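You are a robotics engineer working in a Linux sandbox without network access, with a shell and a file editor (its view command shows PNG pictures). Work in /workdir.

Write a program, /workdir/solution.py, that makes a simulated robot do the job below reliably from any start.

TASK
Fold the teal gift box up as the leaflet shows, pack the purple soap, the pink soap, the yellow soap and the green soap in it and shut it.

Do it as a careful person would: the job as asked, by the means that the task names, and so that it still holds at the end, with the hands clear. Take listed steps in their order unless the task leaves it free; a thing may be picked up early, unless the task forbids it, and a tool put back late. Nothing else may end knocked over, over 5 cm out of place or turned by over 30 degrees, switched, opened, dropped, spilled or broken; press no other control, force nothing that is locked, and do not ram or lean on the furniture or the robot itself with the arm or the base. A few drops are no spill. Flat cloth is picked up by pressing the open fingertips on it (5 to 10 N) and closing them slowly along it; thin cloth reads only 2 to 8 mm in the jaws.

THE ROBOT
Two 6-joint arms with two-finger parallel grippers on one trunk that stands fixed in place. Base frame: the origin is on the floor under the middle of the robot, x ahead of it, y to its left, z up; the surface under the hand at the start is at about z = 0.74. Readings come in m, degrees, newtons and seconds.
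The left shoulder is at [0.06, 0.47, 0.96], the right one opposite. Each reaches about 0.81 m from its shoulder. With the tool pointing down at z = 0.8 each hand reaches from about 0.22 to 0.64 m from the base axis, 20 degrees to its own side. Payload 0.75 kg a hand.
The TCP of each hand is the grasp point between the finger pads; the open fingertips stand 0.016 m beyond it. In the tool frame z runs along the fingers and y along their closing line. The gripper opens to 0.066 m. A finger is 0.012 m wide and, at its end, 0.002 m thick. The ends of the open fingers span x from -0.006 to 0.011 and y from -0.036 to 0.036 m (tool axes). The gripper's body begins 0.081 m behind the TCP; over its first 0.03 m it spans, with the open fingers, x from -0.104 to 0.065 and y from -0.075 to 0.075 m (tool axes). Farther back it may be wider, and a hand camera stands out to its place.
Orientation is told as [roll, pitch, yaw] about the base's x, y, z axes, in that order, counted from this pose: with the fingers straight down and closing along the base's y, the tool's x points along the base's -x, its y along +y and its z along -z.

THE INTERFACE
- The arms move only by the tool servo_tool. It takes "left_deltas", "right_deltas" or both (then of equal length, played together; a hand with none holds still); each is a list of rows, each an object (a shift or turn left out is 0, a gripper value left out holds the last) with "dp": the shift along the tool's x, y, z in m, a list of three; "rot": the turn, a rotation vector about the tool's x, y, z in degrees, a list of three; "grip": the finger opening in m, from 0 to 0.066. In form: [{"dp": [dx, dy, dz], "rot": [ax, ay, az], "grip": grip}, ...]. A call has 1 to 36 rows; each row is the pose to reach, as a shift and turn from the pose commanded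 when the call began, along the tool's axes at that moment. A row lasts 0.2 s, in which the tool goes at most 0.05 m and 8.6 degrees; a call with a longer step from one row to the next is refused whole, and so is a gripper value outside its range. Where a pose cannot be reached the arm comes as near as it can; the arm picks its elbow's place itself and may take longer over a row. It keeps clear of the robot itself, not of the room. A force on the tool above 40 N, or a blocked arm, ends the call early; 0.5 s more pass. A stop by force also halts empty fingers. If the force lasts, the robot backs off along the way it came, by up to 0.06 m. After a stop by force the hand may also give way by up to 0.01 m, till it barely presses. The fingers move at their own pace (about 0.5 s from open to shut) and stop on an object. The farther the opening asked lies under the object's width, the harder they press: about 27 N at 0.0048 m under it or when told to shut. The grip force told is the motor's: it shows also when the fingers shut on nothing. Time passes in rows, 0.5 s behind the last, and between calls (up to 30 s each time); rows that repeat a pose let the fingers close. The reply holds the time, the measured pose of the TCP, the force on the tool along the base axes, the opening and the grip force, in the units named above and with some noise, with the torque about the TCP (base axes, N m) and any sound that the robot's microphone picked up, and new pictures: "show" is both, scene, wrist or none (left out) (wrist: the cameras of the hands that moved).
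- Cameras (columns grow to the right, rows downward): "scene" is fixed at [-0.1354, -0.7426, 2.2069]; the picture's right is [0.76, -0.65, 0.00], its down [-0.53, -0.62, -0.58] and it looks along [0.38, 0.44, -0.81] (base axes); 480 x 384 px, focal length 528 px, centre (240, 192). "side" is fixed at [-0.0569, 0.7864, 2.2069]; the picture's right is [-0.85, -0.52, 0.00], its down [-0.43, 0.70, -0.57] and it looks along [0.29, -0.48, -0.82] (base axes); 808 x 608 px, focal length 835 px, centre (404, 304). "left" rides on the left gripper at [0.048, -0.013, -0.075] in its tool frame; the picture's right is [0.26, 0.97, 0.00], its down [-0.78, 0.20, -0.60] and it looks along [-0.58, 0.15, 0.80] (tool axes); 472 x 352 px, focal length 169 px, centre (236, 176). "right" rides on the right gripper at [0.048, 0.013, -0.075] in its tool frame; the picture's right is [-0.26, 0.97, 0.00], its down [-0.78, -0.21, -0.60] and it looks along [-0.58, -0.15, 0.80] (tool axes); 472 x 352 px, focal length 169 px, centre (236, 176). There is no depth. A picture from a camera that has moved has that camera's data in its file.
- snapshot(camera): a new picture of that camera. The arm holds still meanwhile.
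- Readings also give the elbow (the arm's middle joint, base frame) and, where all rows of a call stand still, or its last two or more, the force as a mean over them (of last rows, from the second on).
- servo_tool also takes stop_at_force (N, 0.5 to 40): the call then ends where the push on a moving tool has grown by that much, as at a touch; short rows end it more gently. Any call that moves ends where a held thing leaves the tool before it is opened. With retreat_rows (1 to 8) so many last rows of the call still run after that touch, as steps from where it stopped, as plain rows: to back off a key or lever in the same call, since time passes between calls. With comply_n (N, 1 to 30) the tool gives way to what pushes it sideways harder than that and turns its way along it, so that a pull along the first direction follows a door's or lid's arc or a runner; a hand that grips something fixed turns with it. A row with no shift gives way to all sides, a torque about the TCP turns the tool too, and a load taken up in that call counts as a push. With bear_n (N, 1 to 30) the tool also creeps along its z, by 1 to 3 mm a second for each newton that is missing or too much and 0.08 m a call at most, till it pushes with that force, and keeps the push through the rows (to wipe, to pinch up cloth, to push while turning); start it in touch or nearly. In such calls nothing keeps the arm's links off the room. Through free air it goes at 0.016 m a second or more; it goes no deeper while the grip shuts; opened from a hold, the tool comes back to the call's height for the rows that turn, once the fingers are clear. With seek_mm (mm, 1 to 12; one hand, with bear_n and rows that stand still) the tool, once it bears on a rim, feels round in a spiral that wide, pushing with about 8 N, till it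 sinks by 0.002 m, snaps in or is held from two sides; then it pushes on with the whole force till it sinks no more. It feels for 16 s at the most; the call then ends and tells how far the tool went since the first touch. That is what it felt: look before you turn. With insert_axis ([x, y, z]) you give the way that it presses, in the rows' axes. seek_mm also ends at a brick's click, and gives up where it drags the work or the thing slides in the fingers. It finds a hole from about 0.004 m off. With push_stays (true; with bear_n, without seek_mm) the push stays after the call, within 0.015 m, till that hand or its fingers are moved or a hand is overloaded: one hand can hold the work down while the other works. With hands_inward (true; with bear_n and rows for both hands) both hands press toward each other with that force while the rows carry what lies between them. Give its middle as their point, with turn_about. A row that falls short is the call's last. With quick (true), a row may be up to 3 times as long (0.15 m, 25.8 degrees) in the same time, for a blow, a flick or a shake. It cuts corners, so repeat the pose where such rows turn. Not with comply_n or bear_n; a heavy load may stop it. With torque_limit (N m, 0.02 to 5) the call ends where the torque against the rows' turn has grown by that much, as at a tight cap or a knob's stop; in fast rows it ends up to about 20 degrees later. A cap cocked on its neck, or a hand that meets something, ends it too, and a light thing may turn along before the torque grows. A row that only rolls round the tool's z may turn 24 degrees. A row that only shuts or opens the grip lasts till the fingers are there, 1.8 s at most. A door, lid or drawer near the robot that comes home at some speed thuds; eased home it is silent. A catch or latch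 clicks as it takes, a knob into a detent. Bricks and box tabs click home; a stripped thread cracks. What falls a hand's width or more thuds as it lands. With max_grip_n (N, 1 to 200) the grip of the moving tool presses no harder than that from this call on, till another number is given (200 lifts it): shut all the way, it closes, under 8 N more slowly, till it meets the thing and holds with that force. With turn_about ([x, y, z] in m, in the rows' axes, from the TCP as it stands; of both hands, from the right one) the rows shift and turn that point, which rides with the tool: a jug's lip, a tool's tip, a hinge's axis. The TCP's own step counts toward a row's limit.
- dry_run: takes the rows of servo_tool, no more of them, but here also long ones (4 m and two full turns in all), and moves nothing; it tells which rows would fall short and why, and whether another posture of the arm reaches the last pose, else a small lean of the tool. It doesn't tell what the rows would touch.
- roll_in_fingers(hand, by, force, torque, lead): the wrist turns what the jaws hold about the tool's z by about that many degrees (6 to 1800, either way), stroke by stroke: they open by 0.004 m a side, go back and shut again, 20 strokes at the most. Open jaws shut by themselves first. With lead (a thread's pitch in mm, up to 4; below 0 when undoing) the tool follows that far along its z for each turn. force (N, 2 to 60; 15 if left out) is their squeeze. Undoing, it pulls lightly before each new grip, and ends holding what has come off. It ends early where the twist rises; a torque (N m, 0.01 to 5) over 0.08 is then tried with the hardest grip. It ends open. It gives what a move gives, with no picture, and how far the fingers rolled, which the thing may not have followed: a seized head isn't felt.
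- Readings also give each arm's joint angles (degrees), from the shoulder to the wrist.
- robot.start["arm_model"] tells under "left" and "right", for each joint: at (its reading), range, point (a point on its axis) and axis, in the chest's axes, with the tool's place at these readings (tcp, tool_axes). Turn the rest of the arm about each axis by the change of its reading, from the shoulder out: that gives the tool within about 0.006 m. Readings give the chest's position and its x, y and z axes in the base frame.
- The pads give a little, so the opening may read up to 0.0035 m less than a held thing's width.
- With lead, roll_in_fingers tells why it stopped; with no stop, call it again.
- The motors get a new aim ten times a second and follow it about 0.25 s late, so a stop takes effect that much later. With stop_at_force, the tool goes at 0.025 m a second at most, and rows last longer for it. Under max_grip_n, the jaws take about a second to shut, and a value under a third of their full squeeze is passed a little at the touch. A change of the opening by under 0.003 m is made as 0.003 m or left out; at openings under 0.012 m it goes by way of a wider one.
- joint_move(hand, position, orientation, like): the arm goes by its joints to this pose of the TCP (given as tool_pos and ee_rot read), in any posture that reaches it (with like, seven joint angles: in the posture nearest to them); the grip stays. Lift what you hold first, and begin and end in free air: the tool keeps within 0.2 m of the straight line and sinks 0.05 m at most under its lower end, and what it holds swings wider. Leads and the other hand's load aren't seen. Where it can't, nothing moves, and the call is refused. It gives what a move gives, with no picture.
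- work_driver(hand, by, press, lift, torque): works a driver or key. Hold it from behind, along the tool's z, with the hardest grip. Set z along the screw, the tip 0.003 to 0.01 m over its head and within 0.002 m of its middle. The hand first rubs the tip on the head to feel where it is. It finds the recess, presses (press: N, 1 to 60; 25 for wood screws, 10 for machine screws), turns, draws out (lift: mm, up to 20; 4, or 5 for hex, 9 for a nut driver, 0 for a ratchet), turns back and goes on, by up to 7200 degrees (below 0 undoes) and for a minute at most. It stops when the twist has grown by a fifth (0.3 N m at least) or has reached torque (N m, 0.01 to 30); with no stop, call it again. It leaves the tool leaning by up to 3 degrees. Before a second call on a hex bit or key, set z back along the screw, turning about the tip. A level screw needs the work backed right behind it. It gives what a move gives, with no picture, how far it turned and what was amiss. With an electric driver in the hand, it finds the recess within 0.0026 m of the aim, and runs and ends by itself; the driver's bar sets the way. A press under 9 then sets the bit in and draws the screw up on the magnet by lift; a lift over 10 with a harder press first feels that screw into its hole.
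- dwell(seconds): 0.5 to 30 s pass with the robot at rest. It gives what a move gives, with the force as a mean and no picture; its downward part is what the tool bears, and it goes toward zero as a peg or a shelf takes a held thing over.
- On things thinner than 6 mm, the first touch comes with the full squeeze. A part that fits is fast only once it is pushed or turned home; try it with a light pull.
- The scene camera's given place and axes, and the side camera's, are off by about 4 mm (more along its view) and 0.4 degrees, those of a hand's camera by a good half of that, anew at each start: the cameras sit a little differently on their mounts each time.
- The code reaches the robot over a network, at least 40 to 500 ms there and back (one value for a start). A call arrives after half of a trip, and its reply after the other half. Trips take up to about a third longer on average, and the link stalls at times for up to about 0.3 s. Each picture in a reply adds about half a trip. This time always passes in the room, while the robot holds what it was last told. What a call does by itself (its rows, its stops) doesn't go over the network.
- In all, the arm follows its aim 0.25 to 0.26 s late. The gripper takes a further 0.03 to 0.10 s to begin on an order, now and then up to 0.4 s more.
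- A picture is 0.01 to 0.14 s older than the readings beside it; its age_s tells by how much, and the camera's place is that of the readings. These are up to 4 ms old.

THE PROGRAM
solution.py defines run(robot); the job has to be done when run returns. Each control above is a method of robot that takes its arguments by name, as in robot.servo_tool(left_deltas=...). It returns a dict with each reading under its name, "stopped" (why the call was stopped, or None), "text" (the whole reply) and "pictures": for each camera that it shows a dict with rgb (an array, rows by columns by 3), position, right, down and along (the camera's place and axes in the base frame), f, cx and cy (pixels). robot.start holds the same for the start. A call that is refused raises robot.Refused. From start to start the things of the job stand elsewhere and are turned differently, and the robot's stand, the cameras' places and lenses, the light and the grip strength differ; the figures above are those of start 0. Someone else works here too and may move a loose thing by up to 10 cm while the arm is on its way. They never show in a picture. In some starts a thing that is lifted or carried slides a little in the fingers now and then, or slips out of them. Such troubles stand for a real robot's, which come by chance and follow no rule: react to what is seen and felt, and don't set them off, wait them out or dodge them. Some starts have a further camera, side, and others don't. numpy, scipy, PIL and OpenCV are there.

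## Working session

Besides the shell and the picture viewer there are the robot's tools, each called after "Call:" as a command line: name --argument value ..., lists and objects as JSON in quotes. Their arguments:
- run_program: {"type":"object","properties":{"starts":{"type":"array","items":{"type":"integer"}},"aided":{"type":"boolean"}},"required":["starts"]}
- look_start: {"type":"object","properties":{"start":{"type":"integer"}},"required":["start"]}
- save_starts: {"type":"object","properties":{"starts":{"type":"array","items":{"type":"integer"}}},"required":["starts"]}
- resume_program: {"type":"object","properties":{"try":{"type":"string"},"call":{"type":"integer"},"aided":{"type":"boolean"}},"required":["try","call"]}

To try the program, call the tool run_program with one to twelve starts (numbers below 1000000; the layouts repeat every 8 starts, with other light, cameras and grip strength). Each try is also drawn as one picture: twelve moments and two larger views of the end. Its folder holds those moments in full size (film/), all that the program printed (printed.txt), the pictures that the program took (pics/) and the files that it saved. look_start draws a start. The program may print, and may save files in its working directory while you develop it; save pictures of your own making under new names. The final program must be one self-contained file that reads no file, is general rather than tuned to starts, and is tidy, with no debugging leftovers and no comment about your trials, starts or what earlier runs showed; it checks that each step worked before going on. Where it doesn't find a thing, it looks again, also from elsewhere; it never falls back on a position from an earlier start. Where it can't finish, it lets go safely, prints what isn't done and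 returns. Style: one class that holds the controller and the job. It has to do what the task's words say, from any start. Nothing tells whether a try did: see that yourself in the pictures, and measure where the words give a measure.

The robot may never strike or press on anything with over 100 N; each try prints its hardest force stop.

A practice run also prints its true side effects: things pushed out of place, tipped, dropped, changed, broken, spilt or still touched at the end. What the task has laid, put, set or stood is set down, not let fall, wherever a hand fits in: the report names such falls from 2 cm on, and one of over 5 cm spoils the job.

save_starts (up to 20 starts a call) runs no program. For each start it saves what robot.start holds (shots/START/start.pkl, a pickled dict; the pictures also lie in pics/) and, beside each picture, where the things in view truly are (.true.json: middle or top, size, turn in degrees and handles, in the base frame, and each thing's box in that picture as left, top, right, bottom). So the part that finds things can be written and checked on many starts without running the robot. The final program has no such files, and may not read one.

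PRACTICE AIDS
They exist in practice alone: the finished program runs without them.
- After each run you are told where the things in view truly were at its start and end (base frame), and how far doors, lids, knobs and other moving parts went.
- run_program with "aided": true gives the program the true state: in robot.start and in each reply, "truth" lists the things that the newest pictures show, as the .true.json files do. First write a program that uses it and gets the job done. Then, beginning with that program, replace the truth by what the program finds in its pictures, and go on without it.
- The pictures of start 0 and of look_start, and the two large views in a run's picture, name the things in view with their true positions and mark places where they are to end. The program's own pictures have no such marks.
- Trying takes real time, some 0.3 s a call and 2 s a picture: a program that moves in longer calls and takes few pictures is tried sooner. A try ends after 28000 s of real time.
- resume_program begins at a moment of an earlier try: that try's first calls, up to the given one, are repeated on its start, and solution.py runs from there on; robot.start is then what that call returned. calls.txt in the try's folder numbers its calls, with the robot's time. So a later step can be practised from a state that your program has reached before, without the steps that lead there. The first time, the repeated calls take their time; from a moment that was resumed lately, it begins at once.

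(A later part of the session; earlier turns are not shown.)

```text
truly, at the start (base frame, m): teal gift box middle [0.402, -0.002, 0.741], turned -84.0 degrees; purple soap middle [0.443, 0.202, 0.749], turned -75.0 degrees; teal gift box inside top [0.404, -0.002, 0.743], turned -84.0 degrees; pink soap middle [0.613, 0.293, 0.749], turned -123.0 degrees; yellow soap middle [0.379, -0.273, 0.749], turned -95.0 degrees; green soap middle [0.563, -0.224, 0.749], turned -65.0 degrees; teal gift box left side middle [0.388, 0.13, 0.741], turned to 0.0 degrees (shut 90.0, open 0.0); teal gift box left back ear middle [0.467, 0.137, 0.741], turned to 0.0 degrees (shut 90.0, open 0.0); teal gift box left front ear middle [0.307, 0.121, 0.741], turned to 0.0 degrees (shut 90.0, open 0.0); teal gift box right side middle [0.416, -0.133, 0.741], turned to 0.0 degrees (shut 90.0, open 0.0); teal gift box right front ear middle [0.335, -0.142, 0.741], turned to 0.0 degrees (shut 90.0, open 0.0); teal gift box right back ear middle [0.494, -0.125, 0.741], turned to 0.0 degrees (shut 90.0, open 0.0); teal gift box left lid wing middle [0.545, 0.136, 0.741], turned to 0.0 degrees (shut 90.0, open 0.0); teal gift box front wall middle [0.323, -0.01, 0.741], turned to -0.0 degrees (shut 90.0, open 0.0); teal gift box back wall middle [0.481, 0.006, 0.741], turned to -0.0 degrees (shut 90.0, open 0.0); teal gift box wall top middle [0.299, -0.013, 0.741], turned to -0.0 degrees (shut 90.0, open 0.0)
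truly, at the end (base frame, m): teal gift box middle [0.378, 0.061, 0.741], turned -176.0 degrees; purple soap middle [0.402, 0.057, 0.752], turned -173.0 degrees; teal gift box inside top [0.378, 0.059, 0.743], turned -176.0 degrees; pink soap middle [0.45, 0.063, 0.752], turned -176.0 degrees; yellow soap middle [0.354, 0.057, 0.752], turned -177.0 degrees; green soap middle [0.303, 0.056, 0.752], turned -176.0 degrees; teal gift box wall top middle [0.374, 0.117, 0.783], turned to 82.4 degrees (shut 90.0, open 0.0); teal gift box lid flap middle [0.375, 0.109, 0.767], turned to 86.5 degrees (shut 90.0, open 0.0); teal gift box front wall middle [0.374, 0.12, 0.762], turned to 89.3 degrees (shut 90.0, open 0.0); teal gift box inner wall middle [0.374, 0.113, 0.763], turned to 96.5 degrees (shut 90.0, open 0.0); teal gift box lid middle [0.378, 0.054, 0.783], turned to 92.8 degrees (shut 90.0, open 0.0); teal gift box left front ear middle [0.46, 0.122, 0.762], turned to 89.5 degrees (shut 90.0, open 0.0); teal gift box right front ear middle [0.288, 0.111, 0.762], turned to 89.5 degrees (shut 90.0, open 0.0); teal gift box left lid wing middle [0.482, 0.063, 0.768], turned to 100.5 degrees (shut 90.0, open 0.0); teal gift box left side middle [0.489, 0.068, 0.762], turned to 89.6 degrees (shut 90.0, open 0.0); teal gift box right lid wing middle [0.273, 0.05, 0.768], turned to 98.2 degrees (shut 90.0, open 0.0)
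truly, parts that move: teal gift box left side turns from 90 (shut) to 0 (open) degrees: 0 at the start, -0.1 to 135.2 on the way, 89.6 at the end; teal gift box left back ear turns from 90 (shut) to 0 (open) degrees: 0 at the start, -1.8 to 143.5 on the way, 92.3 at the end; teal gift box left front ear turns from 90 (shut) to 0 (open) degrees: 0 at the start, -1.8 to 142 on the way, 89.5 at the end; teal gift box right side turns from 90 (shut) to 0 (open) degrees: 0 at the start, -0.1 to 134 on the way, 88.8 at the end; teal gift box right front ear turns from 90 (shut) to 0 (open) degrees: 0 at the start, 0 to 140.1 on the way, 89.5 at the end; teal gift box right back ear turns from 90 (shut) to 0 (open) degrees: 0 at the start, -0.2 to 144.9 on the way, 92.3 at the end; teal gift box left lid wing turns from 90 (shut) to 0 (open) degrees: 0 at the start, 0 to 168.2 on the way, 100.5 at the end; teal gift box front wall turns from 90 (shut) to 0 (open) degrees: -0 at the start, -1.1 to 91.9 on the way, 89.3 at the end
The box is folded, packed and shut.

start 96: the program ran to its end; ended at 1028 s after 487 calls; force stops 0; side effects: none; picture: runs/140_start96/film.png
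truly, at the start (base frame, m): teal gift box middle [0.388, -0.002, 0.741], turned -101.0 degrees; purple soap middle [0.404, 0.27, 0.749], turned -46.0 degrees; teal gift box inside top [0.389, -0.002, 0.743], turned -101.0 degrees; pink soap middle [0.604, 0.185, 0.749], turned -60.0 degrees; yellow soap middle [0.395, -0.284, 0.749], turned -68.0 degrees; green soap middle [0.506, -0.23, 0.749], turned -107.0 degrees; teal gift box right back ear middle [0.441, -0.146, 0.741], turned to 0.0 degrees (shut 90.0, open 0.0); teal gift box right side middle [0.363, -0.131, 0.741], turned to 0.0 degrees (shut 90.0, open 0.0); teal gift box right lid wing middle [0.519, -0.151, 0.741], turned to 0.0 degrees (shut 90.0, open 0.0); teal gift box right front ear middle [0.283, -0.116, 0.741], turned to 0.0 degrees (shut 90.0, open 0.0); teal gift box left front ear middle [0.333, 0.143, 0.741], turned to 0.0 degrees (shut 90.0, open 0.0); teal gift box back wall middle [0.466, -0.017, 0.741], turned to -0.0 degrees (shut 90.0, open 0.0); teal gift box inner wall middle [0.263, 0.022, 0.741], turned to -0.0 degrees (shut 90.0, open 0.0); teal gift box wall top middle [0.286, 0.018, 0.741], turned to -0.0 degrees (shut 90.0, open 0.0); teal gift box front wall middle [0.309, 0.013, 0.741], turned to -0.0 degrees (shut 90.0, open 0.0); teal gift box lid middle [0.539, -0.031, 0.741], turned to -0.0 degrees (shut 90.0, open 0.0)
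truly, at the end (base frame, m): teal gift box middle [0.366, 0.044, 0.741], turned -179.0 degrees; purple soap middle [0.389, 0.038, 0.752], turned -179.0 degrees; teal gift box inside top [0.366, 0.042, 0.743], turned -179.0 degrees; pink soap middle [0.439, 0.041, 0.752], turned -179.0 degrees; yellow soap middle [0.341, 0.038, 0.752], turned 179.0 degrees; green soap middle [0.291, 0.037, 0.752], turned -180.0 degrees; teal gift box wall top middle [0.365, 0.1, 0.783], turned to 82.6 degrees (shut 90.0, open 0.0); teal gift box front wall middle [0.365, 0.103, 0.762], turned to 89.3 degrees (shut 90.0, open 0.0); teal gift box inner wall middle [0.365, 0.096, 0.763], turned to 96.3 degrees (shut 90.0, open 0.0); teal gift box lid flap middle [0.365, 0.092, 0.764], turned to 85.5 degrees (shut 90.0, open 0.0); teal gift box lid middle [0.366, 0.037, 0.782], turned to 94.0 degrees (shut 90.0, open 0.0); teal gift box right front ear middle [0.279, 0.099, 0.762], turned to 89.5 degrees (shut 90.0, open 0.0); teal gift box left lid wing middle [0.471, 0.04, 0.767], turned to 97.9 degrees (shut 90.0, open 0.0); teal gift box left side middle [0.477, 0.045, 0.762], turned to 89.7 degrees (shut 90.0, open 0.0); teal gift box back wall middle [0.366, -0.016, 0.762], turned to 87.0 degrees (shut 90.0, open 0.0); teal gift box right side middle [0.254, 0.042, 0.762], turned to 89.7 degrees (shut 90.0, open 0.0)
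truly, parts that move: teal gift box right back ear turns from 90 (shut) to 0 (open) degrees: 0 at the start, -0.5 to 143.6 on the way, 93.5 at the end; teal gift box right side turns from 90 (shut) to 0 (open) degrees: 0 at the start, 0 to 131.7 on the way, 89.7 at the end; teal gift box right lid wing turns from 90 (shut) to 0 (open) degrees: 0 at the start, 0 to 164.4 on the way, 97.9 at the end; teal gift box right front ear turns from 90 (shut) to 0 (open) degrees: 0 at the start, 0 to 143.7 on the way, 89.5 at the end; teal gift box left front ear turns from 90 (shut) to 0 (open) degrees: 0 at the start, 0 to 142.4 on the way, 89.5 at the end; teal gift box back wall turns from 90 (shut) to 0 (open) degrees: -0 at the start, -0.8 to 90.7 on the way, 87 at the end; teal gift box inner wall turns from 90 (shut) to 0 (open) degrees: -0 at the start, -5 to 124.7 on the way, 96.3 at the end; teal gift box wall top turns from 90 (shut) to 0 (open) degrees: -0 at the start, -2.9 to 94.5 on the way, 82.6 at the end
The box is folded, packed and shut.

start 97: the program ran to its end; ended at 1110 s after 500 calls; force stops 0; side effects: none; picture: runs/140_start97/film.png
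truly, at the start (base frame, m): teal gift box middle [0.38, 0.002, 0.741], turned -94.0 degrees; purple soap middle [0.305, 0.281, 0.749], turned -85.0 degrees; teal gift box inside top [0.382, 0.001, 0.743], turned -94.0 degrees; pink soap middle [0.574, 0.206, 0.749], turned -94.0 degrees; yellow soap middle [0.306, -0.218, 0.749], turned -99.0 degrees; green soap middle [0.549, -0.213, 0.749], turned -49.0 degrees; teal gift box right side middle [0.371, -0.13, 0.741], turned to 0.0 degrees (shut 90.0, open 0.0); teal gift box right back ear middle [0.45, -0.136, 0.741], turned to 0.0 degrees (shut 90.0, open 0.0); teal gift box left front ear middle [0.309, 0.139, 0.741], turned to 0.0 degrees (shut 90.0, open 0.0); teal gift box right front ear middle [0.29, -0.124, 0.741], turned to 0.0 degrees (shut 90.0, open 0.0); teal gift box left side middle [0.39, 0.133, 0.741], turned to 0.0 degrees (shut 90.0, open 0.0); teal gift box right lid wing middle [0.528, -0.131, 0.741], turned to 0.0 degrees (shut 90.0, open 0.0); teal gift box front wall middle [0.301, 0.007, 0.741], turned to -0.0 degrees (shut 90.0, open 0.0); teal gift box left back ear middle [0.469, 0.127, 0.741], turned to 0.0 degrees (shut 90.0, open 0.0); teal gift box wall top middle [0.277, 0.009, 0.741], turned to -0.0 degrees (shut 90.0, open 0.0); teal gift box inner wall middle [0.254, 0.011, 0.741], turned to -0.0 degrees (shut 90.0, open 0.0)
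truly, at the end (base frame, m): teal gift box middle [0.37, 0.044, 0.741], turned -178.0 degrees; purple soap middle [0.393, 0.041, 0.752], turned -176.0 degrees; teal gift box inside top [0.37, 0.042, 0.743], turned -178.0 degrees; pink soap middle [0.445, 0.039, 0.752], turned -177.0 degrees; yellow soap middle [0.347, 0.038, 0.752], turned -176.0 degrees; green soap middle [0.297, 0.036, 0.752], turned -177.0 degrees; teal gift box wall top middle [0.368, 0.1, 0.783], turned to 82.2 degrees (shut 90.0, open 0.0); teal gift box front wall middle [0.368, 0.103, 0.762], turned to 89.3 degrees (shut 90.0, open 0.0); teal gift box inner wall middle [0.368, 0.096, 0.763], turned to 96.7 degrees (shut 90.0, open 0.0); teal gift box lid flap middle [0.368, 0.092, 0.765], turned to 85.7 degrees (shut 90.0, open 0.0); teal gift box left front ear middle [0.454, 0.104, 0.762], turned to 89.5 degrees (shut 90.0, open 0.0); teal gift box lid middle [0.371, 0.037, 0.782], turned to 93.7 degrees (shut 90.0, open 0.0); teal gift box right front ear middle [0.282, 0.096, 0.762], turned to 89.5 degrees (shut 90.0, open 0.0); teal gift box left lid wing middle [0.476, 0.044, 0.767], turned to 96.4 degrees (shut 90.0, open 0.0); teal gift box left side middle [0.482, 0.049, 0.762], turned to 89.7 degrees (shut 90.0, open 0.0); teal gift box back wall middle [0.373, -0.016, 0.762], turned to 87.0 degrees (shut 90.0, open 0.0)
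truly, parts that move: teal gift box right side turns from 90 (shut) to 0 (open) degrees: 0 at the start, 0 to 133.1 on the way, 88.6 at the end; teal gift box right back ear turns from 90 (shut) to 0 (open) degrees: 0 at the start, -0.3 to 144 on the way, 93.1 at the end; teal gift box left front ear turns from 90 (shut) to 0 (open) degrees: 0 at the start, 0 to 142.2 on the way, 89.5 at the end; teal gift box right front ear turns from 90 (shut) to 0 (open) degrees: 0 at the start, 0 to 141 on the way, 89.5 at the end; teal gift box left side turns from 90 (shut) to 0 (open) degrees: 0 at the start, 0 to 132.8 on the way, 89.7 at the end; teal gift box right lid wing turns from 90 (shut) to 0 (open) degrees: 0 at the start, 0 to 162.5 on the way, 97.3 at the end; teal gift box front wall turns from 90 (shut) to 0 (open) degrees: -0 at the start, -0 to 92.3 on the way, 89.3 at the end; teal gift box left back ear turns from 90 (shut) to 0 (open) degrees: 0 at the start, 0 to 144.1 on the way, 93.1 at the end
The box is folded, packed and shut.

start 98: the program ran to its end; ended at 1225 s after 485 calls; force stops 0; side effects: none; picture: runs/140_start98/film.png
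truly, at the start (base frame, m): teal gift box middle [0.395, 0.04, 0.741], turned -89.0 degrees; purple soap middle [0.426, 0.257, 0.749], turned -124.0 degrees; teal gift box inside top [0.397, 0.04, 0.743], turned -89.0 degrees; pink soap middle [0.587, 0.273, 0.749], turned -65.0 degrees; yellow soap middle [0.304, -0.189, 0.749], turned -130.0 degrees; green soap middle [0.476, -0.22, 0.749], turned -68.0 degrees; teal gift box right front ear middle [0.317, -0.094, 0.741], turned to 0.0 degrees (shut 90.0, open 0.0); teal gift box right side middle [0.399, -0.093, 0.741], turned to 0.0 degrees (shut 90.0, open 0.0); teal gift box front wall middle [0.316, 0.038, 0.741], turned to -0.0 degrees (shut 90.0, open 0.0); teal gift box wall top middle [0.292, 0.037, 0.741], turned to -0.0 degrees (shut 90.0, open 0.0); teal gift box right back ear middle [0.478, -0.09, 0.741], turned to 0.0 degrees (shut 90.0, open 0.0); teal gift box inner wall middle [0.268, 0.037, 0.741], turned to -0.0 degrees (shut 90.0, open 0.0); teal gift box left front ear middle [0.311, 0.17, 0.741], turned to 0.0 degrees (shut 90.0, open 0.0); teal gift box left side middle [0.392, 0.172, 0.741], turned to 0.0 degrees (shut 90.0, open 0.0); teal gift box back wall middle [0.475, 0.041, 0.741], turned to -0.0 degrees (shut 90.0, open 0.0); teal gift box right lid wing middle [0.555, -0.079, 0.741], turned to 0.0 degrees (shut 90.0, open 0.0)
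truly, at the end (base frame, m): teal gift box middle [0.371, 0.048, 0.741], turned -179.0 degrees; teal gift box inside top [0.371, 0.046, 0.743], turned -179.0 degrees; pink soap middle [0.445, 0.041, 0.752], turned -179.0 degrees; yellow soap middle [0.348, 0.045, 0.752], turned -179.0 degrees; green soap middle [0.298, 0.044, 0.752], turned -179.0 degrees; teal gift box wall top middle [0.37, 0.104, 0.783], turned to 82.5 degrees (shut 90.0, open 0.0); teal gift box front wall middle [0.37, 0.107, 0.762], turned to 89.3 degrees (shut 90.0, open 0.0); teal gift box lid flap middle [0.37, 0.096, 0.767], turned to 86.8 degrees (shut 90.0, open 0.0); teal gift box inner wall middle [0.37, 0.1, 0.763], turned to 96.4 degrees (shut 90.0, open 0.0); teal gift box lid middle [0.371, 0.041, 0.783], turned to 92.4 degrees (shut 90.0, open 0.0); teal gift box right front ear middle [0.284, 0.103, 0.762], turned to 89.5 degrees (shut 90.0, open 0.0); teal gift box left side middle [0.482, 0.05, 0.762], turned to 89.5 degrees (shut 90.0, open 0.0); teal gift box back wall middle [0.372, -0.012, 0.762], turned to 86.9 degrees (shut 90.0, open 0.0); teal gift box right side middle [0.259, 0.046, 0.762], turned to 89.4 degrees (shut 90.0, open 0.0); teal gift box right back ear middle [0.283, -0.009, 0.762], turned to 89.3 degrees (shut 90.0, open 0.0); box leaflet middle [0.787, 0.058, 0.873], turned -90.0 degrees
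truly, parts that move: teal gift box right front ear turns from 90 (shut) to 0 (open) degrees: 0 at the start, -0.7 to 143.7 on the way, 89.5 at the end; teal gift box right side turns from 90 (shut) to 0 (open) degrees: 0 at the start, -0.1 to 134.4 on the way, 89.4 at the end; teal gift box front wall turns from 90 (shut) to 0 (open) degrees: -0 at the start, -0 to 92.3 on the way, 89.3 at the end; teal gift box wall top turns from 90 (shut) to 0 (open) degrees: -0 at the start, -2.4 to 94 on the way, 82.5 at the end; teal gift box right back ear turns from 90 (shut) to 0 (open) degrees: 0 at the start, -0.6 to 144.4 on the way, 89.3 at the end; teal gift box inner wall turns from 90 (shut) to 0 (open) degrees: -0 at the start, -5.4 to 121.4 on the way, 96.4 at the end; teal gift box left front ear turns from 90 (shut) to 0 (open) degrees: 0 at the start, 0 to 141.7 on the way, 89.5 at the end; teal gift box left side turns from 90 (shut) to 0 (open) degrees: 0 at the start, 0 to 131.7 on the way, 89.5 at the end
The box is folded, packed and shut.
```

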